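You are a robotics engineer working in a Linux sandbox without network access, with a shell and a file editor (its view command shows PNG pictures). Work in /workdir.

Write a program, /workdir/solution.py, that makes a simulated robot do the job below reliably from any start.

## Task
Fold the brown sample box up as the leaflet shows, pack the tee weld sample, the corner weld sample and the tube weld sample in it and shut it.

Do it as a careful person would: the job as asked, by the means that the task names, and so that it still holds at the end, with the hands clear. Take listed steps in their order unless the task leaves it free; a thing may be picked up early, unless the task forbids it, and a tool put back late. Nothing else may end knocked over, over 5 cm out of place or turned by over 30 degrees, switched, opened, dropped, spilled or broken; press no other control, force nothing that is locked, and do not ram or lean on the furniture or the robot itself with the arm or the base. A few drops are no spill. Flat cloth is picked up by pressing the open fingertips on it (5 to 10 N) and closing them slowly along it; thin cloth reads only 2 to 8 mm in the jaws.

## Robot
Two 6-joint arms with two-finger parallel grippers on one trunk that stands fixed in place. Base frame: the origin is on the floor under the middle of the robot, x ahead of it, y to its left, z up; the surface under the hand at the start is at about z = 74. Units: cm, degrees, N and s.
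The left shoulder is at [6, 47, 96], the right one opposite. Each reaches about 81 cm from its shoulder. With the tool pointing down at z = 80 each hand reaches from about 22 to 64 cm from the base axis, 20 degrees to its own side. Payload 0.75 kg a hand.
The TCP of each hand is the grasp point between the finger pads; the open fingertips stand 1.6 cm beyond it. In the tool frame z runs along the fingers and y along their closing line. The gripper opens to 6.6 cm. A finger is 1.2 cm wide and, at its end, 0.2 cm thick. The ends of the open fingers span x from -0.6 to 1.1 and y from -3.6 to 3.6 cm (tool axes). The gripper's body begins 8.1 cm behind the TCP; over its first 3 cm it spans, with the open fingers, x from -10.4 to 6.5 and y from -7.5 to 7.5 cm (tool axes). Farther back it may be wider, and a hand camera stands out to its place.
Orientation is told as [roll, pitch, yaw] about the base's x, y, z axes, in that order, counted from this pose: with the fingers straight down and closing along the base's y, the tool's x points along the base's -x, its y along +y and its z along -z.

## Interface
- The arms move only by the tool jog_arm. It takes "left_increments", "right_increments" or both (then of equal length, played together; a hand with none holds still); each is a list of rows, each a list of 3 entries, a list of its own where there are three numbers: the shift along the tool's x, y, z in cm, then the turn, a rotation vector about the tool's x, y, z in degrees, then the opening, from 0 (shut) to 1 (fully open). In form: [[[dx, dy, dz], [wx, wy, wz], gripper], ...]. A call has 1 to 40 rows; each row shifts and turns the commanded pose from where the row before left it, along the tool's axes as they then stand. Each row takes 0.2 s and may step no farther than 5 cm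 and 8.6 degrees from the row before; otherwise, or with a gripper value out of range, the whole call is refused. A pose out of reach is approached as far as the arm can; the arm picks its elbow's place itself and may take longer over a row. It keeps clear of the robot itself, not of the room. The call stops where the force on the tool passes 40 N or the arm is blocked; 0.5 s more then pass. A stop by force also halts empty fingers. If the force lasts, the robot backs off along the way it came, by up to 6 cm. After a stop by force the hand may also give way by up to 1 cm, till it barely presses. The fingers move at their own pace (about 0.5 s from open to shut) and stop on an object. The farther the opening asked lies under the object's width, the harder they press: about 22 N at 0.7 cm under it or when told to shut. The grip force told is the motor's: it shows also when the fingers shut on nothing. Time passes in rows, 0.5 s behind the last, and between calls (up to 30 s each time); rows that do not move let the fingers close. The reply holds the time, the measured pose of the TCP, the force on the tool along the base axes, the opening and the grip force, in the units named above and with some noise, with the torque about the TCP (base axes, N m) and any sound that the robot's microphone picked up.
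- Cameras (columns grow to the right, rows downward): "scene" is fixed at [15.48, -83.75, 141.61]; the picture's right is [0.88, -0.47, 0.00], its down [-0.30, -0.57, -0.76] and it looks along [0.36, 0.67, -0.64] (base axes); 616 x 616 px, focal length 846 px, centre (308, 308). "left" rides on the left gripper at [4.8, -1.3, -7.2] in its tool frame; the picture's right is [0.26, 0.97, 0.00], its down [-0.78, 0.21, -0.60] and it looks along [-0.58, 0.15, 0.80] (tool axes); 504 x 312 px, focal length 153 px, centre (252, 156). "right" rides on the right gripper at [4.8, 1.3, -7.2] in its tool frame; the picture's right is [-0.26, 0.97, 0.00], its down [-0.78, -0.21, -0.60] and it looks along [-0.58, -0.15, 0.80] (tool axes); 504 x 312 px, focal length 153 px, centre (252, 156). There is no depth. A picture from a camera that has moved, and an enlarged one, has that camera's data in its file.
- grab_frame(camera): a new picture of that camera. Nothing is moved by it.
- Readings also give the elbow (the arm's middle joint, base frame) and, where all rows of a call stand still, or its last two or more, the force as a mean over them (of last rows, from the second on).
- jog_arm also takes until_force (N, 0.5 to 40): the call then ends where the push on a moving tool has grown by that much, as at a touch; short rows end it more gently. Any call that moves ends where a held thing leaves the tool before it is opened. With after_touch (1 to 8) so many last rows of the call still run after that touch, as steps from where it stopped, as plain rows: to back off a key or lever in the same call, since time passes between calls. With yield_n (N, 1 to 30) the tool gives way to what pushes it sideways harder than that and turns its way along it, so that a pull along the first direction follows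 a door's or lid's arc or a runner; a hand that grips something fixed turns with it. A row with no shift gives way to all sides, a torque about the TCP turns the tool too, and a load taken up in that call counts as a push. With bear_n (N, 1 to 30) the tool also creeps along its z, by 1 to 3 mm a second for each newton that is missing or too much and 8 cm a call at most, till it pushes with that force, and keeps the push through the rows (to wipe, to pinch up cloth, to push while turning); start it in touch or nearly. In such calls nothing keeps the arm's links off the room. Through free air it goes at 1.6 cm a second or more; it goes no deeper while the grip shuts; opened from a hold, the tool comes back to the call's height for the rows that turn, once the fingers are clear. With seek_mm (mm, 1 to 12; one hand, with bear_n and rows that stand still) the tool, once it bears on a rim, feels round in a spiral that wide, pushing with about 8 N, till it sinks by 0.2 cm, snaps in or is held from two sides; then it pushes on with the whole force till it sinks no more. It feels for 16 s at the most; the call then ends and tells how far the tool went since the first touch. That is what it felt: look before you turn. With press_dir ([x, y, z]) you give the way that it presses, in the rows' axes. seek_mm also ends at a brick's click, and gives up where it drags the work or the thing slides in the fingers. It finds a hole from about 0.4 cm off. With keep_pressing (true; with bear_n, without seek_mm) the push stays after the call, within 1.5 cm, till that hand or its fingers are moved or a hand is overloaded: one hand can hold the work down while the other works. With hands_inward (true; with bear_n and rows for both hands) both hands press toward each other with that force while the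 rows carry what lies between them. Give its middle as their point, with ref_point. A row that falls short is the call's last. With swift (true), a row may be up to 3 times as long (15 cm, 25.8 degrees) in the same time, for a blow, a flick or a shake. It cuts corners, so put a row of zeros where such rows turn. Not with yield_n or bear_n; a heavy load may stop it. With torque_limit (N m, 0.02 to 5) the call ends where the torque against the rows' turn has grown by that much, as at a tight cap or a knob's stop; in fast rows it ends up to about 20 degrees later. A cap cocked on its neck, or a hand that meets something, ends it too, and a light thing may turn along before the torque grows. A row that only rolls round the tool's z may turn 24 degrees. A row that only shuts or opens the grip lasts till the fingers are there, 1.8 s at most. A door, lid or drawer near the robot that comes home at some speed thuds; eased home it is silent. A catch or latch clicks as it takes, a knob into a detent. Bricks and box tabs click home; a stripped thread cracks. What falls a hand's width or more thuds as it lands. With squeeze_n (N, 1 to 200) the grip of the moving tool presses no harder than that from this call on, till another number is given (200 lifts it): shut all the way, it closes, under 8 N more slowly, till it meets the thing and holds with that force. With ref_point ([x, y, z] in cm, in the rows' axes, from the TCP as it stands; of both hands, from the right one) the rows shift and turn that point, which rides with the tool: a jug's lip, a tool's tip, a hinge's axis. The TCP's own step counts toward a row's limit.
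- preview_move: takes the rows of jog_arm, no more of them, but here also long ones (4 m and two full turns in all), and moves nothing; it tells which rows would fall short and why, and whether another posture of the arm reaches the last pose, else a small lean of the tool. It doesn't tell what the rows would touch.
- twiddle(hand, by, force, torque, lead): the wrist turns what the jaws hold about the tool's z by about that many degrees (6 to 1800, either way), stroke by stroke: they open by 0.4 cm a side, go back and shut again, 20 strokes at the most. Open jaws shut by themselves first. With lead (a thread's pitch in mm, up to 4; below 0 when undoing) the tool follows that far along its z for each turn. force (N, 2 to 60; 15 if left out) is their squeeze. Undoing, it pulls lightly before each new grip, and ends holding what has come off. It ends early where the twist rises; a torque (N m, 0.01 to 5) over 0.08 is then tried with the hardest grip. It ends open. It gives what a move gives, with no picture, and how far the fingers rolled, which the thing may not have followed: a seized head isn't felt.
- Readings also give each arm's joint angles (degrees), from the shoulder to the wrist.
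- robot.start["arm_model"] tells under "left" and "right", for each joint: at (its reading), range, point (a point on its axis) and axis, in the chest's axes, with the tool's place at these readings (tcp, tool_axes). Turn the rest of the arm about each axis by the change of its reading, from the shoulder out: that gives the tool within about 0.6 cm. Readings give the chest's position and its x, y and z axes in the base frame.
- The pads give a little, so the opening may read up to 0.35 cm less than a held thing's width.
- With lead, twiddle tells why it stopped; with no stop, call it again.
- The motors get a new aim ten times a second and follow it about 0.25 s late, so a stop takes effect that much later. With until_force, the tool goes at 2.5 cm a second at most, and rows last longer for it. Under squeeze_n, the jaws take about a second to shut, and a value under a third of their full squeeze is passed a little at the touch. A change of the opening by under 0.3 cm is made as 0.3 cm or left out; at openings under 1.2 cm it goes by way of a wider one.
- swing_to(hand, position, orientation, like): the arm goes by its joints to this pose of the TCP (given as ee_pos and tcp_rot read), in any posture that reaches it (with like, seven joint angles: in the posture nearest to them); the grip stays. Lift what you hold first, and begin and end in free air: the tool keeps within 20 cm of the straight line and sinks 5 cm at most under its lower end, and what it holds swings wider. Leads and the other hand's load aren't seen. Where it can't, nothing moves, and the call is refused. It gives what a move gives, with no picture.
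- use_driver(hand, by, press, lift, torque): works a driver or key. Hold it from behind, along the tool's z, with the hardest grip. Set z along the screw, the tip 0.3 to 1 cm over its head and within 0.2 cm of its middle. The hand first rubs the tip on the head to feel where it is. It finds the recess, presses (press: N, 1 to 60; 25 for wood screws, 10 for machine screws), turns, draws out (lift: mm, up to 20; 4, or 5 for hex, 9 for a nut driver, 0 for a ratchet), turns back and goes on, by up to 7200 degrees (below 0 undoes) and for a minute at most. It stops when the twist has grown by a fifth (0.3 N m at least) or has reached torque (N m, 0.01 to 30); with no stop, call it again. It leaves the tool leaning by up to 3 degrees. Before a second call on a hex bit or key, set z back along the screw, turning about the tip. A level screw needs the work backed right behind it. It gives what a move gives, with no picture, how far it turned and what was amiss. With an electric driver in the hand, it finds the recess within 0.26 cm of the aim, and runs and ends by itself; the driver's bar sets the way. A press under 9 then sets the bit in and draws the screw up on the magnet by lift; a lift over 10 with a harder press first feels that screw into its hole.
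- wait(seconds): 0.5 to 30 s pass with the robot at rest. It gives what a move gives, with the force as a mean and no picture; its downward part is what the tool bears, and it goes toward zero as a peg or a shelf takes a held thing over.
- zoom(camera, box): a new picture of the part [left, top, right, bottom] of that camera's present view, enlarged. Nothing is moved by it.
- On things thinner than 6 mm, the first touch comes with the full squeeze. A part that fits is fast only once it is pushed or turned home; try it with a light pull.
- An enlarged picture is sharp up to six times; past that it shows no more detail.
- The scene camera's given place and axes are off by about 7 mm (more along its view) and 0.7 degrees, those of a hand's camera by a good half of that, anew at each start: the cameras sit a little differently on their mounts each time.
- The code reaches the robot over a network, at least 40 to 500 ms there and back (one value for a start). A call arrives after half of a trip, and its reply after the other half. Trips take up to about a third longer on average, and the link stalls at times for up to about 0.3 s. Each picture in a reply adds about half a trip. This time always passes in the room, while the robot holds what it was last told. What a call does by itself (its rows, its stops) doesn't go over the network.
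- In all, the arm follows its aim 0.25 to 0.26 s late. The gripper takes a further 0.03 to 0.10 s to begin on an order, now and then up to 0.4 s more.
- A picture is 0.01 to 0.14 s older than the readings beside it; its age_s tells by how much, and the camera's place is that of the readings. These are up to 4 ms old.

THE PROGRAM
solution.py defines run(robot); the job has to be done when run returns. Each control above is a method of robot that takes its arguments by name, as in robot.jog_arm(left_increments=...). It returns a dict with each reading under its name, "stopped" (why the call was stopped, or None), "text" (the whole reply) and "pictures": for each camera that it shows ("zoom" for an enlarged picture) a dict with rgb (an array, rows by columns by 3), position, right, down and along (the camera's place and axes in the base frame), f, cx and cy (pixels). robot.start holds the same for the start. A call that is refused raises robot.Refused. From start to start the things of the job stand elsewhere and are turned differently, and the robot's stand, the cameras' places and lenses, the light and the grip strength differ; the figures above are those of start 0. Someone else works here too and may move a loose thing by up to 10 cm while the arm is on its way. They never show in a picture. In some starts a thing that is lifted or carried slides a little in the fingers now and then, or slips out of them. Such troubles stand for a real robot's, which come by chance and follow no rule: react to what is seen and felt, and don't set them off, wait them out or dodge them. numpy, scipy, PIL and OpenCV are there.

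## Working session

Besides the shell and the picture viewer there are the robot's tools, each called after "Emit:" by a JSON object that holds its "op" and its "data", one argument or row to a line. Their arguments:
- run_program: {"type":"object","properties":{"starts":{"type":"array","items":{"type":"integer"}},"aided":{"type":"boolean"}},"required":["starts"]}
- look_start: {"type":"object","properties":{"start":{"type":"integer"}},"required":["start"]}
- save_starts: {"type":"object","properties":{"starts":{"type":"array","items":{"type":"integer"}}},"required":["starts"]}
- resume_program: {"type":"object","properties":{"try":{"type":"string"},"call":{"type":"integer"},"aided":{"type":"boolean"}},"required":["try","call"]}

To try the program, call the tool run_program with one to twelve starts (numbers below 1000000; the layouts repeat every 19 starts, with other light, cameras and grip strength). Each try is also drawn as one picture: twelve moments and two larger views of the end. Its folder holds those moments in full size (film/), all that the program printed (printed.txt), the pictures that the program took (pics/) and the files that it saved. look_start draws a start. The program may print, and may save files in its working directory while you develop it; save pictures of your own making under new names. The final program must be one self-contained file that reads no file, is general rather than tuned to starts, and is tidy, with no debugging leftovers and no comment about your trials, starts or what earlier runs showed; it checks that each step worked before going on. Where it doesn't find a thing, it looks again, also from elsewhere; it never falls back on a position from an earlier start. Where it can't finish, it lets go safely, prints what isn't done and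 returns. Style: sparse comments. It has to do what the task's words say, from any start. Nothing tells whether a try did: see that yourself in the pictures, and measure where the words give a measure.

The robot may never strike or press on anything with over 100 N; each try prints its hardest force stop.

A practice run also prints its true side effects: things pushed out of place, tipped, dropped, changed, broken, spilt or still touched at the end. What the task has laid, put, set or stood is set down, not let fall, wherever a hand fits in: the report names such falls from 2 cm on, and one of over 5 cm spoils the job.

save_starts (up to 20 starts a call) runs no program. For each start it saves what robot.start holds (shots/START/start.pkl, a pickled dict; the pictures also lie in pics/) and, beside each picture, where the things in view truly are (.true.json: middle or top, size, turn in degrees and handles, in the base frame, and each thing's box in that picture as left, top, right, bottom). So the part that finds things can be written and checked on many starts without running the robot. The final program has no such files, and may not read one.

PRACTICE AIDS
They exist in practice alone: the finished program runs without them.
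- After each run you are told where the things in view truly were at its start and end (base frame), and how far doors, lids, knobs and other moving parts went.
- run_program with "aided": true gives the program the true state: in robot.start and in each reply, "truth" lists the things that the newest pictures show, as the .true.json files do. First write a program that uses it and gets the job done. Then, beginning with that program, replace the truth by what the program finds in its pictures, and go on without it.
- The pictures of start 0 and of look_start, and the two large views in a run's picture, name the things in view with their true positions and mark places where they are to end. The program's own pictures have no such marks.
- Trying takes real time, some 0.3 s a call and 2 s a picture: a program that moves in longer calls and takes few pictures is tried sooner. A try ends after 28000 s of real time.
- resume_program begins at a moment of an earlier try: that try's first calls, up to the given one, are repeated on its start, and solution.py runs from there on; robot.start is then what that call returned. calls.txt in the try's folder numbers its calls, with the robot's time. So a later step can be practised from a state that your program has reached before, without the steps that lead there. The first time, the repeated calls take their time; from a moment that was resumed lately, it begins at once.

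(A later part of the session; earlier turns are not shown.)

Emit:
{"op": "run_program", "data": {
  "starts": [4024,4025,4026,4027,4028,4029,4030,4031,4032,4033,4034,4035],
  "aided": false
}}

```text
start 4024: the program ran to its end; ended at 797 s after 491 calls; force stops 0; side effects: none; picture: runs/123_start4024/film.png
truly, at the start (base frame, cm): brown sample box middle [40.6, -12.4, 74.1], turned -102.0 degrees; tee weld sample middle [41.3, 22.4, 75.0], turned 65.0 degrees; brown sample box inside top [40.7, -12.5, 74.3], turned -102.0 degrees; corner weld sample middle [41.3, 11.2, 75.0], turned -83.0 degrees; tube weld sample middle [30.3, -27.7, 75.0], turned 121.0 degrees; brown sample box right front ear middle [30.7, -21.7, 74.1], turned to -0.0 degrees (shut 90.0, open 0.0); brown sample box right side middle [38.2, -23.3, 74.1], turned to 0.0 degrees (shut 90.0, open 0.0); brown sample box left front ear middle [35.3, 0.0, 74.1], turned to -0.0 degrees (shut 90.0, open 0.0); brown sample box right back ear middle [45.6, -24.8, 74.1], turned to 0.0 degrees (shut 90.0, open 0.0); brown sample box left side middle [42.9, -1.6, 74.1], turned to 0.0 degrees (shut 90.0, open 0.0); brown sample box front wall middle [33.1, -10.8, 74.1], turned to -0.0 degrees (shut 90.0, open 0.0); brown sample box wall top middle [30.9, -10.4, 74.1], turned to -0.0 degrees (shut 90.0, open 0.0); brown sample box inner wall middle [28.7, -9.9, 74.1], turned to 0.0 degrees (shut 90.0, open 0.0); brown sample box back wall middle [48.0, -14.0, 74.1], turned to -0.0 degrees (shut 90.0, open 0.0); brown sample box right lid wing middle [53.1, -25.4, 74.1], turned to 0.0 degrees (shut 90.0, open 0.0); brown sample box left back ear middle [50.2, -3.2, 74.1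], turned to 0.0 degrees (shut 90.0, open 0.0)
truly, at the end (base frame, cm): brown sample box inside top [34.9, -2.4, 74.3], turned -37.0 degrees; brown sample box wall top middle [31.5, -6.8, 78.1], turned to 80.6 degrees (shut 90.0, open 0.0); brown sample box front wall middle [31.3, -7.0, 76.1], turned to 89.3 degrees (shut 90.0, open 0.0); brown sample box inner wall middle [31.7, -6.5, 76.2], turned to 98.2 degrees (shut 90.0, open 0.0); brown sample box right side middle [42.0, -8.0, 76.1], turned to 91.7 degrees (shut 90.0, open 0.0); brown sample box left side middle [27.5, 3.0, 76.1], turned to 90.9 degrees (shut 90.0, open 0.0); brown sample box lid middle [35.2, -1.9, 77.8], turned to 95.5 degrees (shut 90.0, open 0.0); brown sample box back wall middle [38.2, 2.1, 76.1], turned to 87.0 degrees (shut 90.0, open 0.0)
truly, parts that move: brown sample box right front ear turns from 90 (shut) to 0 (open) degrees: -0 at the start, -64.2 to 164.5 on the way, 89.5 at the end; brown sample box right side turns from 90 (shut) to 0 (open) degrees: 0 at the start, -0.1 to 156.1 on the way, 91.7 at the end; brown sample box left front ear turns from 90 (shut) to 0 (open) degrees: -0 at the start, -70.3 to 166.6 on the way, 89.5 at the end; brown sample box right back ear turns from 90 (shut) to 0 (open) degrees: 0 at the start, -64.1 to 172 on the way, 92.1 at the end; brown sample box left side turns from 90 (shut) to 0 (open) degrees: 0 at the start, -0.2 to 158.4 on the way, 90.9 at the end; brown sample box front wall turns from 90 (shut) to 0 (open) degrees: -0 at the start, -0.2 to 91.4 on the way, 89.3 at the end; brown sample box wall top turns from 90 (shut) to 0 (open) degrees: -0 at the start, -0 to 98.7 on the way, 80.6 at the end; brown sample box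 inner wall turns from 90 (shut) to 0 (open) degrees: 0 at the start, 0 to 110.2 on the way, 98.2 at the end

start 4025: the program ran to its end; ended at 815 s after 486 calls; force stops 0; side effects: none; picture: runs/123_start4025/film.png
truly, at the start (base frame, cm): brown sample box middle [34.3, 2.6, 74.1], turned -97.0 degrees; tee weld sample middle [59.3, 14.1, 75.0], turned 152.0 degrees; brown sample box inside top [34.4, 2.6, 74.3], turned -97.0 degrees; corner weld sample middle [28.6, 19.8, 75.0], turned -7.0 degrees; tube weld sample middle [36.2, -28.5, 75.0], turned 78.0 degrees; brown sample box right back ear middle [40.5, -9.3, 74.1], turned to 0.0 degrees (shut 90.0, open 0.0); brown sample box left side middle [35.5, 13.6, 74.1], turned to 0.0 degrees (shut 90.0, open 0.0); brown sample box left back ear middle [43.0, 12.7, 74.1], turned to 0.0 degrees (shut 90.0, open 0.0); brown sample box right side middle [33.0, -8.4, 74.1], turned to 0.0 degrees (shut 90.0, open 0.0); brown sample box right lid wing middle [48.0, -9.2, 74.1], turned to 0.0 degrees (shut 90.0, open 0.0); brown sample box left front ear middle [27.8, 14.5, 74.1], turned to -0.0 degrees (shut 90.0, open 0.0); brown sample box left lid wing middle [50.3, 10.9, 74.1], turned to 0.0 degrees (shut 90.0, open 0.0); brown sample box right front ear middle [25.3, -7.5, 74.1], turned to -0.0 degrees (shut 90.0, open 0.0); brown sample box back wall middle [41.8, 1.7, 74.1], turned to -0.0 degrees (shut 90.0, open 0.0); brown sample box lid middle [48.9, 0.9, 74.1], turned to -0.0 degrees (shut 90.0, open 0.0); brown sample box front wall middle [26.7, 3.5, 74.1], turned to -0.0 degrees (shut 90.0, open 0.0)
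truly, at the end (base frame, cm): brown sample box inside top [36.0, -1.6, 74.3], turned -39.0 degrees; brown sample box wall top middle [32.6, -5.9, 78.1], turned to 79.9 degrees (shut 90.0, open 0.0); brown sample box front wall middle [32.4, -6.1, 76.1], turned to 89.3 degrees (shut 90.0, open 0.0); brown sample box inner wall middle [32.8, -5.6, 76.3], turned to 98.9 degrees (shut 90.0, open 0.0); brown sample box left side middle [28.9, 4.0, 76.1], turned to 91.7 degrees (shut 90.0, open 0.0); brown sample box right side middle [43.1, -7.5, 76.1], turned to 89.8 degrees (shut 90.0, open 0.0); brown sample box back wall middle [39.6, 2.8, 76.1], turned to 87.1 degrees (shut 90.0, open 0.0); brown sample box lid middle [36.4, -1.2, 77.7], turned to 96.5 degrees (shut 90.0, open 0.0)
truly, parts that move: brown sample box right back ear turns from 90 (shut) to 0 (open) degrees: 0 at the start, -31 to 172.1 on the way, 92.5 at the end; brown sample box left side turns from 90 (shut) to 0 (open) degrees: 0 at the start, 0 to 157.1 on the way, 91.7 at the end; brown sample box left back ear turns from 90 (shut) to 0 (open) degrees: 0 at the start, -66.3 to 172 on the way, 92.6 at the end; brown sample box right side turns from 90 (shut) to 0 (open) degrees: 0 at the start, -0.1 to 147.2 on the way, 89.8 at the end; brown sample box right lid wing turns from 90 (shut) to 0 (open) degrees: 0 at the start, 0 to 170.3 on the way, 97.2 at the end; brown sample box left front ear turns from 90 (shut) to 0 (open) degrees: -0 at the start, -66.3 to 167.5 on the way, 89.5 at the end; brown sample box left lid wing turns from 90 (shut) to 0 (open) degrees: 0 at the start, 0 to 170.9 on the way, 97.1 at the end; brown sample box right front ear turns from 90 (shut) to 0 (open) degrees: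 -0 at the start, -31 to 167 on the way, 89.5 at the end

start 4026: the program ran to its end; ended at 886 s after 476 calls; force stops 0; side effects: none; picture: runs/123_start4026/film.png
truly, at the start (base frame, cm): brown sample box middle [41.0, 4.3, 74.1], turned -63.0 degrees; tee weld sample middle [35.3, 31.4, 75.0], turned -142.0 degrees; brown sample box inside top [41.2, 4.4, 74.3], turned -63.0 degrees; corner weld sample middle [29.1, 25.3, 75.0], turned -23.0 degrees; tube weld sample middle [61.0, -7.0, 75.0], turned 22.0 degrees; brown sample box front wall middle [34.2, 0.9, 74.1], turned to -0.0 degrees (shut 90.0, open 0.0); brown sample box wall top middle [32.2, -0.2, 74.1], turned to -0.0 degrees (shut 90.0, open 0.0); brown sample box inner wall middle [30.2, -1.2, 74.1], turned to 0.0 degrees (shut 90.0, open 0.0); brown sample box right front ear middle [39.2, -9.1, 74.1], turned to -0.0 degrees (shut 90.0, open 0.0); brown sample box right side middle [46.1, -5.6, 74.1], turned to 0.0 degrees (shut 90.0, open 0.0); brown sample box left front ear middle [29.1, 10.7, 74.1], turned to -0.0 degrees (shut 90.0, open 0.0); brown sample box back wall middle [47.8, 7.8, 74.1], turned to -0.0 degrees (shut 90.0, open 0.0); brown sample box left side middle [36.0, 14.2, 74.1], turned to 0.0 degrees (shut 90.0, open 0.0); brown sample box right back ear middle [52.8, -2.1, 74.1], turned to 0.0 degrees (shut 90.0, open 0.0); brown sample box left back ear middle [42.7, 17.6, 74.1], turned to 0.0 degrees (shut 90.0, open 0.0); sample box leaflet middle [57.4, 48.3, 87.3], turned -51.0 degrees
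truly, at the end (base frame, cm): brown sample box inside top [35.6, -1.5, 74.3], turned -29.0 degrees; brown sample box wall top middle [32.9, -6.4, 78.1], turned to 80.1 degrees (shut 90.0, open 0.0); brown sample box front wall middle [32.7, -6.7, 76.1], turned to 89.3 degrees (shut 90.0, open 0.0); brown sample box inner wall middle [33.1, -6.0, 76.3], turned to 98.7 degrees (shut 90.0, open 0.0); brown sample box lid flap middle [33.3, -5.6, 75.9], turned to 83.0 degrees (shut 90.0, open 0.0); brown sample box right side middle [43.5, -6.1, 76.1], turned to 89.8 degrees (shut 90.0, open 0.0); brown sample box left side middle [27.5, 2.7, 76.1], turned to 91.6 degrees (shut 90.0, open 0.0); brown sample box lid middle [35.8, -1.1, 77.7], turned to 96.4 degrees (shut 90.0, open 0.0); sample box leaflet middle [57.4, 48.3, 87.3], turned -51.0 degrees; brown sample box back wall middle [38.3, 3.3, 76.1], turned to 87.3 degrees (shut 90.0, open 0.0)
truly, parts that move: brown sample box front wall turns from 90 (shut) to 0 (open) degrees: -0 at the start, -0 to 91.3 on the way, 89.3 at the end; brown sample box wall top turns from 90 (shut) to 0 (open) degrees: -0 at the start, -0 to 98.5 on the way, 80.1 at the end; brown sample box inner wall turns from 90 (shut) to 0 (open) degrees: 0 at the start, 0 to 110.4 on the way, 98.7 at the end; brown sample box right front ear turns from 90 (shut) to 0 (open) degrees: -0 at the start, -58 to 166.5 on the way, 89.5 at the end; brown sample box right side turns from 90 (shut) to 0 (open) degrees: 0 at the start, -0.1 to 154.4 on the way, 89.8 at the end; brown sample box left front ear turns from 90 (shut) to 0 (open) degrees: -0 at the start, -65.9 to 159.8 on the way, 89.5 at the end; brown sample box back wall turns from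 90 (shut) to 0 (open) degrees: -0 at the start, -0.9 to 91 on the way, 87.3 at the end; brown sample box left side turns from 90 (shut) to 0 (open) degrees: 0 at the start, 0 to 156 on the way, 91.6 at the end

start 4027: the program ran to its end; ended at 942 s after 494 calls; force stops 0; side effects: none; picture: runs/123_start4027/film.png
truly, at the start (base frame, cm): brown sample box middle [45.4, 10.1, 74.1], turned -32.0 degrees; tee weld sample middle [32.9, 24.6, 75.0], turned -150.0 degrees; brown sample box inside top [45.5, 10.3, 74.3], turned -32.0 degrees; corner weld sample middle [36.7, 33.1, 75.0], turned -38.0 degrees; tube weld sample middle [59.5, -7.3, 75.0], turned 172.0 degrees; brown sample box inner wall middle [38.9, -0.2, 74.1], turned to 0.0 degrees (shut 90.0, open 0.0); brown sample box left front ear middle [31.9, 9.5, 74.1], turned to -0.0 degrees (shut 90.0, open 0.0); brown sample box wall top middle [40.1, 1.7, 74.1], turned to -0.0 degrees (shut 90.0, open 0.0); brown sample box front wall middle [41.4, 3.7, 74.1], turned to -0.0 degrees (shut 90.0, open 0.0); brown sample box left side middle [36.0, 16.1, 74.1], turned to 0.0 degrees (shut 90.0, open 0.0); brown sample box left lid wing middle [44.9, 28.2, 74.1], turned to 0.0 degrees (shut 90.0, open 0.0); brown sample box left back ear middle [40.1, 22.4, 74.1], turned to 0.0 degrees (shut 90.0, open 0.0); brown sample box right front ear middle [50.7, -2.3, 74.1], turned to -0.0 degrees (shut 90.0, open 0.0); brown sample box lid middle [53.3, 22.6, 74.1], turned to -0.0 degrees (shut 90.0, open 0.0); brown sample box lid flap middle [56.8, 28.2, 74.1], turned to 0.0 degrees (shut 90.0, open 0.0); brown sample box back wall middle [49.5, 16.6, 74.1], turned to -0.0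 degrees (shut 90.0, open 0.0)
truly, at the end (base frame, cm): brown sample box inside top [37.9, -1.1, 74.3], turned -38.0 degrees; brown sample box wall top middle [34.5, -5.5, 78.1], turned to 79.8 degrees (shut 90.0, open 0.0); brown sample box front wall middle [34.3, -5.8, 76.1], turned to 89.3 degrees (shut 90.0, open 0.0); brown sample box inner wall middle [34.7, -5.2, 76.3], turned to 99.0 degrees (shut 90.0, open 0.0); brown sample box left side middle [30.6, 4.3, 76.1], turned to 91.7 degrees (shut 90.0, open 0.0); brown sample box right side middle [45.0, -6.9, 76.1], turned to 90.2 degrees (shut 90.0, open 0.0); brown sample box right lid wing middle [44.8, -6.1, 76.4], turned to 95.7 degrees (shut 90.0, open 0.0); brown sample box back wall middle [41.3, 3.3, 76.1], turned to 87.1 degrees (shut 90.0, open 0.0); brown sample box lid middle [38.2, -0.7, 77.8], turned to 95.3 degrees (shut 90.0, open 0.0)
truly, parts that move: brown sample box inner wall turns from 90 (shut) to 0 (open) degrees: 0 at the start, 0 to 110.9 on the way, 99 at the end; brown sample box left front ear turns from 90 (shut) to 0 (open) degrees: -0 at the start, -72.4 to 158.6 on the way, 89.5 at the end; brown sample box wall top turns from 90 (shut) to 0 (open) degrees: -0 at the start, -0 to 98.7 on the way, 79.8 at the end; brown sample box front wall turns from 90 (shut) to 0 (open) degrees: -0 at the start, -0.8 to 91.4 on the way, 89.3 at the end; brown sample box left side turns from 90 (shut) to 0 (open) degrees: 0 at the start, 0 to 158.9 on the way, 91.7 at the end; brown sample box left lid wing turns from 90 (shut) to 0 (open) degrees: 0 at the start, 0 to 172 on the way, 98 at the end; brown sample box left back ear turns from 90 (shut) to 0 (open) degrees: 0 at the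 start, -72.3 to 172 on the way, 99.5 at the end; brown sample box right front ear turns from 90 (shut) to 0 (open) degrees: -0 at the start, -70.6 to 165.5 on the way, 89.5 at the end
Trouble in trying to pack the tube sample: the tube sample is not in the jaws.

start 4028: the program ran to its end; ended at 901 s after 595 calls; force stops 0; side effects: none; picture: runs/123_start4028/film.png
truly, at the start (base frame, cm): brown sample box middle [51.7, -21.9, 74.1], turned 146.0 degrees; tee weld sample middle [28.5, -13.5, 75.0], turned 110.0 degrees; brown sample box inside top [51.6, -22.1, 74.3], turned 146.0 degrees; corner weld sample middle [38.0, 8.0, 75.0], turned 0.0 degrees; tube weld sample middle [26.1, -36.3, 75.0], turned -33.0 degrees; brown sample box lid flap middle [39.8, -39.7, 74.1], turned to 0.0 degrees (shut 90.0, open 0.0); brown sample box lid middle [43.5, -34.1, 74.1], turned to -0.0 degrees (shut 90.0, open 0.0); brown sample box left lid wing middle [51.7, -40.0, 74.1], turned to 0.0 degrees (shut 90.0, open 0.0); brown sample box right lid wing middle [35.0, -28.7, 74.1], turned to 0.0 degrees (shut 90.0, open 0.0); brown sample box right front ear middle [46.8, -9.3, 74.1], turned to -0.0 degrees (shut 90.0, open 0.0); brown sample box right side middle [42.5, -15.7, 74.1], turned to 0.0 degrees (shut 90.0, open 0.0); brown sample box back wall middle [47.4, -28.3, 74.1], turned to -0.0 degrees (shut 90.0, open 0.0); brown sample box left back ear middle [56.7, -34.4, 74.1], turned to 0.0 degrees (shut 90.0, open 0.0); brown sample box right back ear middle [38.3, -22.0, 74.1], turned to 0.0 degrees (shut 90.0, open 0.0)
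truly, at the end (base frame, cm): brown sample box inside top [34.0, -1.7, 74.3], turned -31.0 degrees; brown sample box wall top middle [31.2, -6.4, 78.1], turned to 80.7 degrees (shut 90.0, open 0.0); brown sample box front wall middle [31.1, -6.7, 76.1], turned to 89.3 degrees (shut 90.0, open 0.0); brown sample box inner wall middle [31.4, -6.1, 76.2], turned to 98.2 degrees (shut 90.0, open 0.0); brown sample box right side middle [41.8, -6.5, 76.1], turned to 89.8 degrees (shut 90.0, open 0.0); brown sample box left side middle [26.1, 2.8, 76.1], turned to 90.1 degrees (shut 90.0, open 0.0); brown sample box lid middle [34.3, -1.2, 77.8], turned to 96.0 degrees (shut 90.0, open 0.0); brown sample box back wall middle [36.9, 3.2, 76.1], turned to 87.0 degrees (shut 90.0, open 0.0)
truly, parts that move: brown sample box lid flap turns from 90 (shut) to 0 (open) degrees: 0 at the start, 0 to 113.4 on the way, 83.4 at the end; brown sample box lid turns from 90 (shut) to 0 (open) degrees: -0 at the start, -4.2 to 96 on the way, 96 at the end; brown sample box left lid wing turns from 90 (shut) to 0 (open) degrees: 0 at the start, 0 to 170.6 on the way, 96.8 at the end; brown sample box right lid wing turns from 90 (shut) to 0 (open) degrees: 0 at the start, 0 to 172 on the way, 97.6 at the end; brown sample box right front ear turns from 90 (shut) to 0 (open) degrees: -0 at the start, -30.3 to 166.3 on the way, 89.5 at the end; brown sample box right side turns from 90 (shut) to 0 (open) degrees: 0 at the start, -0.1 to 147.1 on the way, 89.8 at the end; brown sample box back wall turns from 90 (shut) to 0 (open) degrees: -0 at the start, -0.4 to 91.1 on the way, 87 at the end; brown sample box left back ear turns from 90 (shut) to 0 (open) degrees: 0 at the start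, -68 to 172 on the way, 99.7 at the end
Trouble in trying to put the tee sample aside: a hand was stopped: stopped in row 6 (right hand): the held thing left the tool; the commanded pose is now the measured one.

start 4029: the program ran to its end; ended at 849 s after 541 calls; force stops 0; side effects: none; picture: runs/123_start4029/film.png
truly, at the start (base frame, cm): brown sample box middle [37.8, 7.5, 74.1], turned -41.0 degrees; tee weld sample middle [42.0, 33.8, 75.0], turned -104.0 degrees; brown sample box inside top [37.9, 7.7, 74.3], turned -41.0 degrees; corner weld sample middle [32.4, 24.4, 75.0], turned 0.0 degrees; tube weld sample middle [49.0, -17.0, 75.0], turned 41.0 degrees; sample box leaflet middle [61.2, 42.3, 87.3], turned -31.0 degrees; brown sample box inner wall middle [29.8, -1.6, 74.1], turned to 0.0 degrees (shut 90.0, open 0.0); brown sample box wall top middle [31.3, 0.1, 74.1], turned to -0.0 degrees (shut 90.0, open 0.0); brown sample box left lid wing middle [40.0, 25.5, 74.1], turned to 0.0 degrees (shut 90.0, open 0.0); brown sample box front wall middle [32.8, 1.8, 74.1], turned to -0.0 degrees (shut 90.0, open 0.0); brown sample box right front ear middle [41.1, -5.6, 74.1], turned to -0.0 degrees (shut 90.0, open 0.0); brown sample box lid flap middle [51.8, 23.7, 74.1], turned to 0.0 degrees (shut 90.0, open 0.0); brown sample box left back ear middle [34.4, 20.5, 74.1], turned to 0.0 degrees (shut 90.0, open 0.0); brown sample box left front ear middle [24.3, 9.0, 74.1], turned to -0.0 degrees (shut 90.0, open 0.0); brown sample box lid middle [47.5, 18.6, 74.1], turned to -0.0 degrees (shut 90.0, open 0.0); brown sample box right side middle [46.2, 0.2, 74.1], turned to 0.0 degrees (shut 90.0, open 0.0)
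truly, at the end (base frame, cm): brown sample box inside top [32.9, -0.5, 74.3], turned -40.0 degrees; brown sample box wall top middle [29.3, -4.7, 78.1], turned to 79.9 degrees (shut 90.0, open 0.0); brown sample box front wall middle [29.1, -5.0, 76.1], turned to 89.3 degrees (shut 90.0, open 0.0); brown sample box inner wall middle [29.6, -4.4, 76.3], turned to 98.9 degrees (shut 90.0, open 0.0); brown sample box lid flap middle [29.8, -4.1, 76.3], turned to 85.1 degrees (shut 90.0, open 0.0); brown sample box right side middle [39.8, -6.5, 76.1], turned to 90.3 degrees (shut 90.0, open 0.0); brown sample box left lid wing middle [26.5, 5.2, 76.5], turned to 96.1 degrees (shut 90.0, open 0.0); brown sample box left side middle [25.8, 5.2, 76.1], turned to 91.1 degrees (shut 90.0, open 0.0); brown sample box back wall middle [36.4, 3.8, 76.1], turned to 87.1 degrees (shut 90.0, open 0.0); brown sample box lid middle [33.2, -0.1, 77.9], turned to 94.3 degrees (shut 90.0, open 0.0); sample box leaflet middle [61.2, 42.3, 87.3], turned -31.0 degrees
truly, parts that move: brown sample box inner wall turns from 90 (shut) to 0 (open) degrees: 0 at the start, 0 to 110.8 on the way, 98.9 at the end; brown sample box wall top turns from 90 (shut) to 0 (open) degrees: -0 at the start, -0 to 98.4 on the way, 79.9 at the end; brown sample box left lid wing turns from 90 (shut) to 0 (open) degrees: 0 at the start, 0 to 171 on the way, 96.1 at the end; brown sample box front wall turns from 90 (shut) to 0 (open) degrees: -0 at the start, -0 to 91.6 on the way, 89.3 at the end; brown sample box right front ear turns from 90 (shut) to 0 (open) degrees: -0 at the start, -64.7 to 165.1 on the way, 89.5 at the end; brown sample box lid flap turns from 90 (shut) to 0 (open) degrees: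 0 at the start, 0 to 114.5 on the way, 85.1 at the end; brown sample box left back ear turns from 90 (shut) to 0 (open) degrees: 0 at the start, -71.6 to 172 on the way, 101.1 at the end; brown sample box left front ear turns from 90 (shut) to 0 (open) degrees: -0 at the start, -71.7 to 168.2 on the way, 89.5 at the end

start 4030: the program ran to its end; ended at 771 s after 450 calls; force stops 0; side effects: none; picture: runs/123_start4030/film.png
truly, at the start (base frame, cm): brown sample box middle [44.4, -2.5, 74.1], turned -20.0 degrees; tee weld sample middle [24.0, 7.6, 75.0], turned 24.0 degrees; brown sample box inside top [44.5, -2.4, 74.3], turned -20.0 degrees; corner weld sample middle [35.1, 26.5, 75.0], turned 74.0 degrees; tube weld sample middle [64.9, -13.8, 75.0], turned -152.0 degrees; brown sample box left lid wing middle [40.0, 15.0, 74.1], turned to 0.0 degrees (shut 90.0, open 0.0); brown sample box left front ear middle [31.4, -6.1, 74.1], turned to -0.0 degrees (shut 90.0, open 0.0); brown sample box inner wall middle [40.4, -14.0, 74.1], turned to 0.0 degrees (shut 90.0, open 0.0); brown sample box wall top middle [41.1, -11.9, 74.1], turned to -0.0 degrees (shut 90.0, open 0.0); brown sample box front wall middle [41.9, -9.7, 74.1], turned to -0.0 degrees (shut 90.0, open 0.0); brown sample box left back ear middle [36.5, 8.3, 74.1], turned to 0.0 degrees (shut 90.0, open 0.0); brown sample box left side middle [34.0, 1.2, 74.1], turned to 0.0 degrees (shut 90.0, open 0.0); brown sample box lid flap middle [51.6, 17.6, 74.1], turned to 0.0 degrees (shut 90.0, open 0.0); brown sample box lid middle [49.4, 11.4, 74.1], turned to -0.0 degrees (shut 90.0, open 0.0); brown sample box back wall middle [47.0, 4.7, 74.1], turned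 to -0.0 degrees (shut 90.0, open 0.0); brown sample box right front ear middle [52.3, -13.5, 74.1], turned to -0.0 degrees (shut 90.0, open 0.0)
truly, at the end (base frame, cm): brown sample box inside top [32.5, -1.0, 74.3], turned -34.0 degrees; brown sample box wall top middle [29.4, -5.6, 78.1], turned to 79.4 degrees (shut 90.0, open 0.0); brown sample box front wall middle [29.2, -5.8, 76.1], turned to 89.3 degrees (shut 90.0, open 0.0); brown sample box inner wall middle [29.6, -5.2, 76.3], turned to 99.4 degrees (shut 90.0, open 0.0); brown sample box lid flap middle [29.8, -4.9, 76.3], turned to 85.7 degrees (shut 90.0, open 0.0); brown sample box left lid wing middle [25.6, 4.0, 76.5], turned to 96.7 degrees (shut 90.0, open 0.0); brown sample box right side middle [39.9, -6.2, 76.1], turned to 90.2 degrees (shut 90.0, open 0.0); brown sample box left side middle [24.8, 4.0, 76.1], turned to 91.9 degrees (shut 90.0, open 0.0); brown sample box right lid wing middle [39.7, -5.5, 76.5], turned to 98.0 degrees (shut 90.0, open 0.0); brown sample box back wall middle [35.6, 3.6, 76.1], turned to 87.3 degrees (shut 90.0, open 0.0); brown sample box lid middle [32.7, -0.6, 77.9], turned to 93.8 degrees (shut 90.0, open 0.0); sample box leaflet middle [69.6, 31.3, 87.3], turned -41.0 degrees
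truly, parts that move: brown sample box left lid wing turns from 90 (shut) to 0 (open) degrees: 0 at the start, 0 to 169.4 on the way, 96.7 at the end; brown sample box left front ear turns from 90 (shut) to 0 (open) degrees: -0 at the start, -63.5 to 164.7 on the way, 89.5 at the end; brown sample box inner wall turns from 90 (shut) to 0 (open) degrees: 0 at the start, 0 to 109.8 on the way, 99.4 at the end; brown sample box wall top turns from 90 (shut) to 0 (open) degrees: -0 at the start, -0 to 98.5 on the way, 79.4 at the end; brown sample box front wall turns from 90 (shut) to 0 (open) degrees: -0 at the start, -0 to 91.5 on the way, 89.3 at the end; brown sample box left back ear turns from 90 (shut) to 0 (open) degrees: 0 at the start, -63.4 to 172 on the way, 104.8 at the end; brown sample box left side turns from 90 (shut) to 0 (open) degrees: 0 at the start, 0 to 155.7 on the way, 91.9 at the end; brown sample box lid flap turns from 90 (shut) to 0 (open) degrees: 0 at the start, 0 to 114.6 on the way, 85.7 at the end

start 4031: the program ran to its end; ended at 799 s after 474 calls; force stops 0; side effects: none; picture: runs/123_start4031/film.png
truly, at the start (base frame, cm): brown sample box middle [37.2, 5.8, 74.1], turned -56.0 degrees; tee weld sample middle [22.3, 22.8, 75.0], turned -1.0 degrees; brown sample box inside top [37.3, 5.9, 74.3], turned -56.0 degrees; corner weld sample middle [28.0, 33.6, 75.0], turned 73.0 degrees; tube weld sample middle [55.1, -1.7, 75.0], turned -70.0 degrees; brown sample box wall top middle [29.0, 0.3, 74.1], turned to -0.0 degrees (shut 90.0, open 0.0); brown sample box inner wall middle [27.1, -1.0, 74.1], turned to 0.0 degrees (shut 90.0, open 0.0); brown sample box front wall middle [30.9, 1.6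, 74.1], turned to -0.0 degrees (shut 90.0, open 0.0); brown sample box left front ear middle [24.5, 10.7, 74.1], turned to -0.0 degrees (shut 90.0, open 0.0); brown sample box right front ear middle [37.0, -7.7, 74.1], turned to -0.0 degrees (shut 90.0, open 0.0); brown sample box left side middle [30.9, 15.0, 74.1], turned to 0.0 degrees (shut 90.0, open 0.0); brown sample box right side middle [43.4, -3.4, 74.1], turned to 0.0 degrees (shut 90.0, open 0.0); brown sample box back wall middle [43.5, 10.1, 74.1], turned to -0.0 degrees (shut 90.0, open 0.0); brown sample box left back ear middle [37.2, 19.2, 74.1], turned to 0.0 degrees (shut 90.0, open 0.0); brown sample box right back ear middle [49.6, 0.9, 74.1], turned to 0.0 degrees (shut 90.0, open 0.0); brown sample box lid middle [49.4, 14.1, 74.1], turned to -0.0 degrees (shut 90.0, open 0.0)
truly, at the end (base frame, cm): brown sample box inside top [35.0, -2.8, 74.3], turned -32.0 degrees; brown sample box wall top middle [32.0, -7.5, 78.1], turned to 79.3 degrees (shut 90.0, open 0.0); brown sample box front wall middle [31.9, -7.7, 76.1], turned to 89.3 degrees (shut 90.0, open 0.0); brown sample box inner wall middle [32.2, -7.1, 76.3], turned to 99.5 degrees (shut 90.0, open 0.0); brown sample box lid flap middle [32.5, -6.7, 75.9], turned to 82.8 degrees (shut 90.0, open 0.0); brown sample box right side middle [42.6, -7.7, 76.1], turned to 90.0 degrees (shut 90.0, open 0.0); brown sample box left side middle [27.1, 1.9, 76.1], turned to 90.2 degrees (shut 90.0, open 0.0); brown sample box right lid wing middle [42.4, -6.9, 76.3], turned to 97.7 degrees (shut 90.0, open 0.0); brown sample box lid middle [35.2, -2.3, 77.7], turned to 96.6 degrees (shut 90.0, open 0.0); brown sample box back wall middle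 [37.9, 2.0, 76.1], turned to 87.1 degrees (shut 90.0, open 0.0); sample box leaflet middle [68.7, 26.6, 87.3], turned -48.0 degrees
truly, parts that move: brown sample box wall top turns from 90 (shut) to 0 (open) degrees: -0 at the start, -0 to 98.4 on the way, 79.3 at the end; brown sample box inner wall turns from 90 (shut) to 0 (open) degrees: 0 at the start, 0 to 110 on the way, 99.5 at the end; brown sample box front wall turns from 90 (shut) to 0 (open) degrees: -0 at the start, -0.2 to 91.6 on the way, 89.3 at the end; brown sample box left front ear turns from 90 (shut) to 0 (open) degrees: -0 at the start, -69.4 to 165.2 on the way, 89.5 at the end; brown sample box right front ear turns from 90 (shut) to 0 (open) degrees: -0 at the start, -70.4 to 165.7 on the way, 89.5 at the end; brown sample box left side turns from 90 (shut) to 0 (open) degrees: 0 at the start, 0 to 158.1 on the way, 90.2 at the end; brown sample box right side turns from 90 (shut) to 0 (open) degrees: 0 at the start, 0 to 158.3 on the way, 90 at the end; brown sample box back wall turns from 90 (shut) to 0 (open) degrees: -0 at the start, -0.6 to 91.1 on the way, 87.1 at the end

start 4032: the program ran to its end; ended at 829 s after 517 calls; force stops 0; side effects: none; picture: runs/123_start4032/film.png
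truly, at the start (base frame, cm): brown sample box middle [45.5, 8.6, 74.1], turned 157.0 degrees; tee weld sample middle [31.3, 31.0, 75.0], turned 63.0 degrees; brown sample box inside top [45.4, 8.4, 74.3], turned 157.0 degrees; corner weld sample middle [28.4, 18.1, 75.0], turned 101.0 degrees; tube weld sample middle [48.2, -16.7, 75.0], turned -86.0 degrees; brown sample box right front ear middle [38.3, 20.1, 74.1], turned to -0.0 degrees (shut 90.0, open 0.0); sample box leaflet middle [58.8, 41.5, 87.3], turned -24.0 degrees; brown sample box right side middle [35.3, 13.0, 74.1], turned to 0.0 degrees (shut 90.0, open 0.0); brown sample box right lid wing middle [30.3, -1.2, 74.1], turned to 0.0 degrees (shut 90.0, open 0.0); brown sample box inner wall middle [50.3, 19.8, 74.1], turned to 0.0 degrees (shut 90.0, open 0.0); brown sample box wall top middle [49.4, 17.7, 74.1], turned to -0.0 degrees (shut 90.0, open 0.0); brown sample box front wall middle [48.5, 15.6, 74.1], turned to -0.0 degrees (shut 90.0, open 0.0); brown sample box lid flap middle [37.1, -11.1, 74.1], turned to 0.0 degrees (shut 90.0, open 0.0); brown sample box lid middle [39.7, -4.9, 74.1], turned to -0.0 degrees (shut 90.0, open 0.0); brown sample box right back ear middle [32.3, 6.0, 74.1], turned to 0.0 degrees (shut 90.0, open 0.0); brown sample box back wall middle [42.5, 1.6, 74.1], turned to -0.0 degrees (shut 90.0, open 0.0)
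truly, at the end (base frame, cm): brown sample box inside top [34.7, -0.8, 74.3], turned -33.0 degrees; brown sample box wall top middle [31.7, -5.5, 78.1], turned to 79.0 degrees (shut 90.0, open 0.0); brown sample box front wall middle [31.5, -5.8, 76.1], turned to 89.3 degrees (shut 90.0, open 0.0); brown sample box left lid wing middle [27.7, 4.1, 76.3], turned to 97.2 degrees (shut 90.0, open 0.0); brown sample box inner wall middle [31.9, -5.2, 76.3], turned to 99.7 degrees (shut 90.0, open 0.0); brown sample box left side middle [26.9, 3.9, 76.1], turned to 91.8 degrees (shut 90.0, open 0.0); brown sample box lid flap middle [32.2, -4.8, 75.9], turned to 83.0 degrees (shut 90.0, open 0.0); sample box leaflet middle [58.8, 41.5, 87.3], turned -24.0 degrees; brown sample box back wall middle [37.7, 3.9, 76.1], turned to 87.1 degrees (shut 90.0, open 0.0); brown sample box right side middle [42.3, -5.9, 76.1], turned to 90.1 degrees (shut 90.0, open 0.0); brown sample box lid middle [35.0, -0.4, 77.7], turned to 96.4 degrees (shut 90.0, open 0.0)
truly, parts that move: brown sample box right front ear turns from 90 (shut) to 0 (open) degrees: -0 at the start, -64.4 to 163.9 on the way, 89.5 at the end; brown sample box right side turns from 90 (shut) to 0 (open) degrees: 0 at the start, -0.1 to 155.2 on the way, 90.1 at the end; brown sample box right lid wing turns from 90 (shut) to 0 (open) degrees: 0 at the start, 0 to 171.9 on the way, 97.4 at the end; brown sample box inner wall turns from 90 (shut) to 0 (open) degrees: 0 at the start, 0 to 109.8 on the way, 99.7 at the end; brown sample box wall top turns from 90 (shut) to 0 (open) degrees: -0 at the start, -0 to 98.7 on the way, 79 at the end; brown sample box front wall turns from 90 (shut) to 0 (open) degrees: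 -0 at the start, -0.6 to 91.3 on the way, 89.3 at the end; brown sample box lid flap turns from 90 (shut) to 0 (open) degrees: 0 at the start, 0 to 109 on the way, 83 at the end; brown sample box lid turns from 90 (shut) to 0 (open) degrees: -0 at the start, -1.3 to 96.4 on the way, 96.4 at the end

start 4033: the program ran to its end; ended at 922 s after 475 calls; force stops 0; side effects: none; picture: runs/123_start4033/film.png
truly, at the start (base frame, cm): brown sample box middle [47.7, 6.0, 74.1], turned -35.0 degrees; tee weld sample middle [26.9, 12.7, 75.0], turned -14.0 degrees; brown sample box inside top [47.8, 6.1, 74.3], turned -35.0 degrees; corner weld sample middle [32.5, 22.8, 75.0], turned 52.0 degrees; tube weld sample middle [54.0, -20.4, 75.0], turned -80.0 degrees; brown sample box left back ear middle [42.9, 18.5, 74.1], turned to 0.0 degrees (shut 90.0, open 0.0); brown sample box left side middle [38.6, 12.4, 74.1], turned to 0.0 degrees (shut 90.0, open 0.0); brown sample box left lid wing middle [48.0, 24.1, 74.1], turned to 0.0 degrees (shut 90.0, open 0.0); brown sample box left front ear middle [34.2, 6.0, 74.1], turned to -0.0 degrees (shut 90.0, open 0.0); brown sample box back wall middle [52.1, 12.3, 74.1], turned to -0.0 degrees (shut 90.0, open 0.0); brown sample box lid middle [56.1, 18.1, 74.1], turned to -0.0 degrees (shut 90.0, open 0.0); brown sample box front wall middle [43.4, -0.3, 74.1], turned to -0.0 degrees (shut 90.0, open 0.0); brown sample box wall top middle [42.1, -2.1, 74.1], turned to -0.0 degrees (shut 90.0, open 0.0); brown sample box inner wall middle [40.8, -4.0, 74.1], turned to 0.0 degrees (shut 90.0, open 0.0); brown sample box lid flap middle [59.9, 23.6, 74.1], turned to 0.0 degrees (shut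 90.0, open 0.0); brown sample box right back ear middle [61.1, 5.9, 74.1], turned to 0.0 degrees (shut 90.0, open 0.0)
truly, at the end (base frame, cm): brown sample box inside top [35.6, -2.5, 74.3], turned -38.0 degrees; brown sample box wall top middle [32.3, -6.9, 78.1], turned to 81.4 degrees (shut 90.0, open 0.0); brown sample box front wall middle [32.1, -7.2, 76.1], turned to 89.3 degrees (shut 90.0, open 0.0); brown sample box inner wall middle [32.5, -6.6, 76.2], turned to 97.4 degrees (shut 90.0, open 0.0); brown sample box lid flap middle [32.8, -6.3, 75.9], turned to 83.0 degrees (shut 90.0, open 0.0); brown sample box right side middle [42.8, -8.2, 76.1], turned to 90.2 degrees (shut 90.0, open 0.0); brown sample box right lid wing middle [42.6, -7.4, 76.3], turned to 97.6 degrees (shut 90.0, open 0.0); brown sample box left side middle [28.3, 2.9, 76.1], turned to 91.4 degrees (shut 90.0, open 0.0); brown sample box lid middle [35.9, -2.1, 77.7], turned to 96.4 degrees (shut 90.0, open 0.0); brown sample box back wall middle [39.0, 1.9, 76.1], turned to 87.2 degrees (shut 90.0, open 0.0); sample box leaflet middle [70.8, 33.1, 87.3], turned -47.0 degrees
truly, parts that move: brown sample box left back ear turns from 90 (shut) to 0 (open) degrees: 0 at the start, -72.6 to 172 on the way, 94.8 at the end; brown sample box left side turns from 90 (shut) to 0 (open) degrees: 0 at the start, 0 to 158.6 on the way, 91.4 at the end; brown sample box left lid wing turns from 90 (shut) to 0 (open) degrees: 0 at the start, 0 to 172 on the way, 98.5 at the end; brown sample box left front ear turns from 90 (shut) to 0 (open) degrees: -0 at the start, -72.6 to 167.1 on the way, 89.5 at the end; brown sample box back wall turns from 90 (shut) to 0 (open) degrees: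 -0 at the start, -0.6 to 90.9 on the way, 87.2 at the end; brown sample box lid turns from 90 (shut) to 0 (open) degrees: -0 at the start, -2 to 96.4 on the way, 96.4 at the end; brown sample box front wall turns from 90 (shut) to 0 (open) degrees: -0 at the start, -0 to 91.2 on the way, 89.3 at the end; brown sample box wall top turns from 90 (shut) to 0 (open) degrees: -0 at the start, -0 to 98.5 on the way, 81.4 at the end

start 4034: the program ran to its end; ended at 913 s after 480 calls; force stops 0; side effects: none; picture: runs/123_start4034/film.png
truly, at the start (base frame, cm): brown sample box middle [38.4, 4.3, 74.1], turned -46.0 degrees; tee weld sample middle [28.0, 19.1, 75.0], turned 24.0 degrees; brown sample box inside top [38.5, 4.4, 74.3], turned -46.0 degrees; corner weld sample middle [24.0, 27.9, 75.0], turned 164.0 degrees; tube weld sample middle [53.9, -16.9, 75.0], turned 83.0 degrees; brown sample box front wall middle [32.9, -1.0, 74.1], turned to -0.0 degrees (shut 90.0, open 0.0); brown sample box wall top middle [31.3, -2.6, 74.1], turned to -0.0 degrees (shut 90.0, open 0.0); brown sample box inner wall middle [29.7, -4.2, 74.1], turned to 0.0 degrees (shut 90.0, open 0.0); brown sample box right front ear middle [40.5, -9.1, 74.1], turned to -0.0 degrees (shut 90.0, open 0.0); brown sample box right side middle [46.1, -3.8, 74.1], turned to 0.0 degrees (shut 90.0, open 0.0); brown sample box left front ear middle [25.1, 6.9, 74.1], turned to -0.0 degrees (shut 90.0, open 0.0); brown sample box back wall middle [43.9, 9.5, 74.1], turned to -0.0 degrees (shut 90.0, open 0.0); brown sample box left side middle [30.7, 12.3, 74.1], turned to 0.0 degrees (shut 90.0, open 0.0); brown sample box right back ear middle [51.5, 1.5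, 74.1], turned to 0.0 degrees (shut 90.0, open 0.0); brown sample box left back ear middle [36.2, 17.5, 74.1], turned to 0.0 degrees (shut 90.0, open 0.0); brown sample box left lid wing middle [42.2, 21.9, 74.1], turned to 0.0 degrees (shut 90.0, open 0.0)
truly, at the end (base frame, cm): brown sample box inside top [35.6, -1.6, 74.3], turned -31.0 degrees; brown sample box wall top middle [32.8, -6.4, 78.1], turned to 79.8 degrees (shut 90.0, open 0.0); brown sample box front wall middle [32.6, -6.7, 76.1], turned to 89.3 degrees (shut 90.0, open 0.0); brown sample box inner wall middle [33.0, -6.1, 76.3], turned to 98.9 degrees (shut 90.0, open 0.0); brown sample box lid flap middle [33.2, -5.7, 75.9], turned to 82.8 degrees (shut 90.0, open 0.0); brown sample box left side middle [27.7, 2.9, 76.1], turned to 91.5 degrees (shut 90.0, open 0.0); brown sample box right side middle [43.4, -6.5, 76.1], turned to 90.1 degrees (shut 90.0, open 0.0); brown sample box back wall middle [38.5, 3.2, 76.1], turned to 87.1 degrees (shut 90.0, open 0.0); brown sample box lid middle [35.9, -1.2, 77.7], turned to 96.6 degrees (shut 90.0, open 0.0)
truly, parts that move: brown sample box front wall turns from 90 (shut) to 0 (open) degrees: -0 at the start, -0.2 to 91.5 on the way, 89.3 at the end; brown sample box wall top turns from 90 (shut) to 0 (open) degrees: -0 at the start, -0 to 97.2 on the way, 79.8 at the end; brown sample box inner wall turns from 90 (shut) to 0 (open) degrees: 0 at the start, 0 to 109.9 on the way, 98.9 at the end; brown sample box right front ear turns from 90 (shut) to 0 (open) degrees: -0 at the start, -69.5 to 163.4 on the way, 89.5 at the end; brown sample box right side turns from 90 (shut) to 0 (open) degrees: 0 at the start, -0.1 to 158.1 on the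 way, 90.1 at the end; brown sample box left front ear turns from 90 (shut) to 0 (open) degrees: -0 at the start, -74 to 168 on the way, 89.5 at the end; brown sample box back wall turns from 90 (shut) to 0 (open) degrees: -0 at the start, -0.8 to 91.1 on the way, 87.1 at the end; brown sample box left side turns from 90 (shut) to 0 (open) degrees: 0 at the start, 0 to 159.1 on the way, 91.5 at the end
Trouble in trying to put the tee sample aside: a hand was stopped: stopped in row 3 (left hand): the held thing left the tool; the commanded pose is now the measured one.

start 4035: the program ran to its end; ended at 909 s after 511 calls; force stops 0; side effects: none; picture: runs/123_start4035/film.png
truly, at the start (base frame, cm): brown sample box middle [38.4, -0.5, 74.1], turned -80.0 degrees; tee weld sample middle [34.2, 21.3, 75.0], turned 0.0 degrees; brown sample box inside top [38.6, -0.5, 74.3], turned -80.0 degrees; corner weld sample middle [62.2, 21.0, 75.0], turned -143.0 degrees; tube weld sample middle [40.5, -18.0, 75.0], turned -156.0 degrees; brown sample box right front ear middle [32.8, -12.8, 74.1], turned to -0.0 degrees (shut 90.0, open 0.0); brown sample box front wall middle [30.9, -1.9, 74.1], turned to -0.0 degrees (shut 90.0, open 0.0); brown sample box right side middle [40.5, -11.4, 74.1], turned to 0.0 degrees (shut 90.0, open 0.0); brown sample box wall top middle [28.7, -2.3, 74.1], turned to -0.0 degrees (shut 90.0, open 0.0); brown sample box inner wall middle [26.5, -2.7, 74.1], turned to -0.0 degrees (shut 90.0, open 0.0); brown sample box left side middle [36.4, 10.4, 74.1], turned to 0.0 degrees (shut 90.0, open 0.0); brown sample box left back ear middle [43.8, 11.8, 74.1], turned to 0.0 degrees (shut 90.0, open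 0.0); brown sample box right back ear middle [47.9, -10.0, 74.1], turned to 0.0 degrees (shut 90.0, open 0.0); brown sample box back wall middle [45.9, 0.9, 74.1], turned to -0.0 degrees (shut 90.0, open 0.0); brown sample box left front ear middle [28.8, 9.0, 74.1], turned to -0.0 degrees (shut 90.0, open 0.0); brown sample box left lid wing middle [51.3, 12.2, 74.1], turned to 0.0 degrees (shut 90.0, open 0.0)
truly, at the end (base frame, cm): brown sample box inside top [33.9, -2.1, 74.3], turned -29.0 degrees; brown sample box wall top middle [31.2, -6.9, 78.1], turned to 80.6 degrees (shut 90.0, open 0.0); brown sample box front wall middle [31.0, -7.2, 76.1], turned to 89.3 degrees (shut 90.0, open 0.0); brown sample box inner wall middle [31.4, -6.6, 76.2], turned to 98.3 degrees (shut 90.0, open 0.0); brown sample box right side middle [41.8, -6.7, 76.1], turned to 90.1 degrees (shut 90.0, open 0.0); brown sample box lid middle [34.1, -1.6, 77.8], turned to 96.2 degrees (shut 90.0, open 0.0); brown sample box left side middle [25.8, 2.2, 76.1], turned to 90.9 degrees (shut 90.0, open 0.0); brown sample box back wall middle [36.6, 2.8, 76.1], turned to 87.1 degrees (shut 90.0, open 0.0)
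truly, parts that move: brown sample box right front ear turns from 90 (shut) to 0 (open) degrees: -0 at the start, -69.4 to 166.1 on the way, 89.5 at the end; brown sample box front wall turns from 90 (shut) to 0 (open) degrees: -0 at the start, -0.2 to 91.5 on the way, 89.3 at the end; brown sample box right side turns from 90 (shut) to 0 (open) degrees: 0 at the start, -0.1 to 158 on the way, 90.1 at the end; brown sample box wall top turns from 90 (shut) to 0 (open) degrees: -0 at the start, -0 to 98.4 on the way, 80.6 at the end; brown sample box inner wall turns from 90 (shut) to 0 (open) degrees: -0 at the start, -0 to 109.7 on the way, 98.3 at the end; brown sample box left side turns from 90 (shut) to 0 (open) degrees: 0 at the start, 0 to 157.7 on the way, 90.9 at the end; brown sample box left back ear turns from 90 (shut) to 0 (open) degrees: 0 at the start, -68 to 172.1 on the way, 99.7 at the end; brown sample box right back ear turns from 90 (shut) to 0 (open) degrees: 0 at the start, -69.4 to 172 on the way, 100 at the end
Trouble in trying to pack the tee sample: the tee sample is not in the jaws.
```

```bash
cd /workdir && cat dev/inside.py | head -40; python3 dev/inside.py 123_ && cp /tmp/m.png /tmp/in123.png; python3 dev/ends.py 123 && cp /tmp/m.png /tmp/end123.png; for d in runs/123_*; do echo $d; cat $d/printed.txt | tail -5; done; grep -il "thud" runs/123_*/* 2>/dev/null | head
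```

```text
import sys,glob,json,numpy as np
from PIL import Image,ImageDraw
ds=[d for a in sys.argv[1:] for d in sorted(glob.glob(f'/workdir/runs/{a}*'))]
num=lambda f:int(f.split('/')[-1].split('_')[0])
P=np.array([34.5,-1.5,75])
def cam(f):
    c=json.load(open(f[:-4]+'.json')); A=np.array([c['right'],c['down'],c['along']]); d=A@(P-c['position'])
    return c['cx']+c['f']*d[0]/d[2],c['cy']+c['f']*d[1]/d[2],c['f']/d[2]
S=250; W=Image.new('RGB',(6*S,S*((len(ds)+1)//2))); D=ImageDraw.Draw(W)
for i,d in enumerate(ds):
    fs=sorted(glob.glob(d+'/pics/*.png'),key=num); sc=[f for f in fs if 'scene' in f]; k=fs.index(sc[-3])
    for j,f in enumerate(fs[k-2:k+1]):
        u,v,s=cam(f); s=abs(s)*14
        W.paste(Image.open(f).convert('RGB').crop((int(u-s),int(v-s),int(u+s),int(v+s))).resize((S,S),Image.LANCZOS),(((i%2)*3+j)*S,(i//2)*S))
    D.text(((i%2)*3*S+3,(i//2)*S+2),d.split('start')[-1],fill=(255,255,0))
W.save('/tmp/m.png')
runs/123_start4024
runs/123_start4025
runs/123_start4026
runs/123_start4027
Trouble in trying to pack the tube sample: the tube sample is not in the jaws.
runs/123_start4028
Trouble in trying to put the tee sample aside: a hand was stopped: stopped in row 6 (right hand): the held thing left the tool; the commanded pose is now the measured one.
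runs/123_start4029
runs/123_start4030
runs/123_start4031
runs/123_start4032
runs/123_start4033
runs/123_start4034
Trouble in trying to put the tee sample aside: a hand was stopped: stopped in row 3 (left hand): the held thing left the tool; the commanded pose is now the measured one.
runs/123_start4035
Trouble in trying to pack the tee sample: the tee sample is not in the jaws.
```

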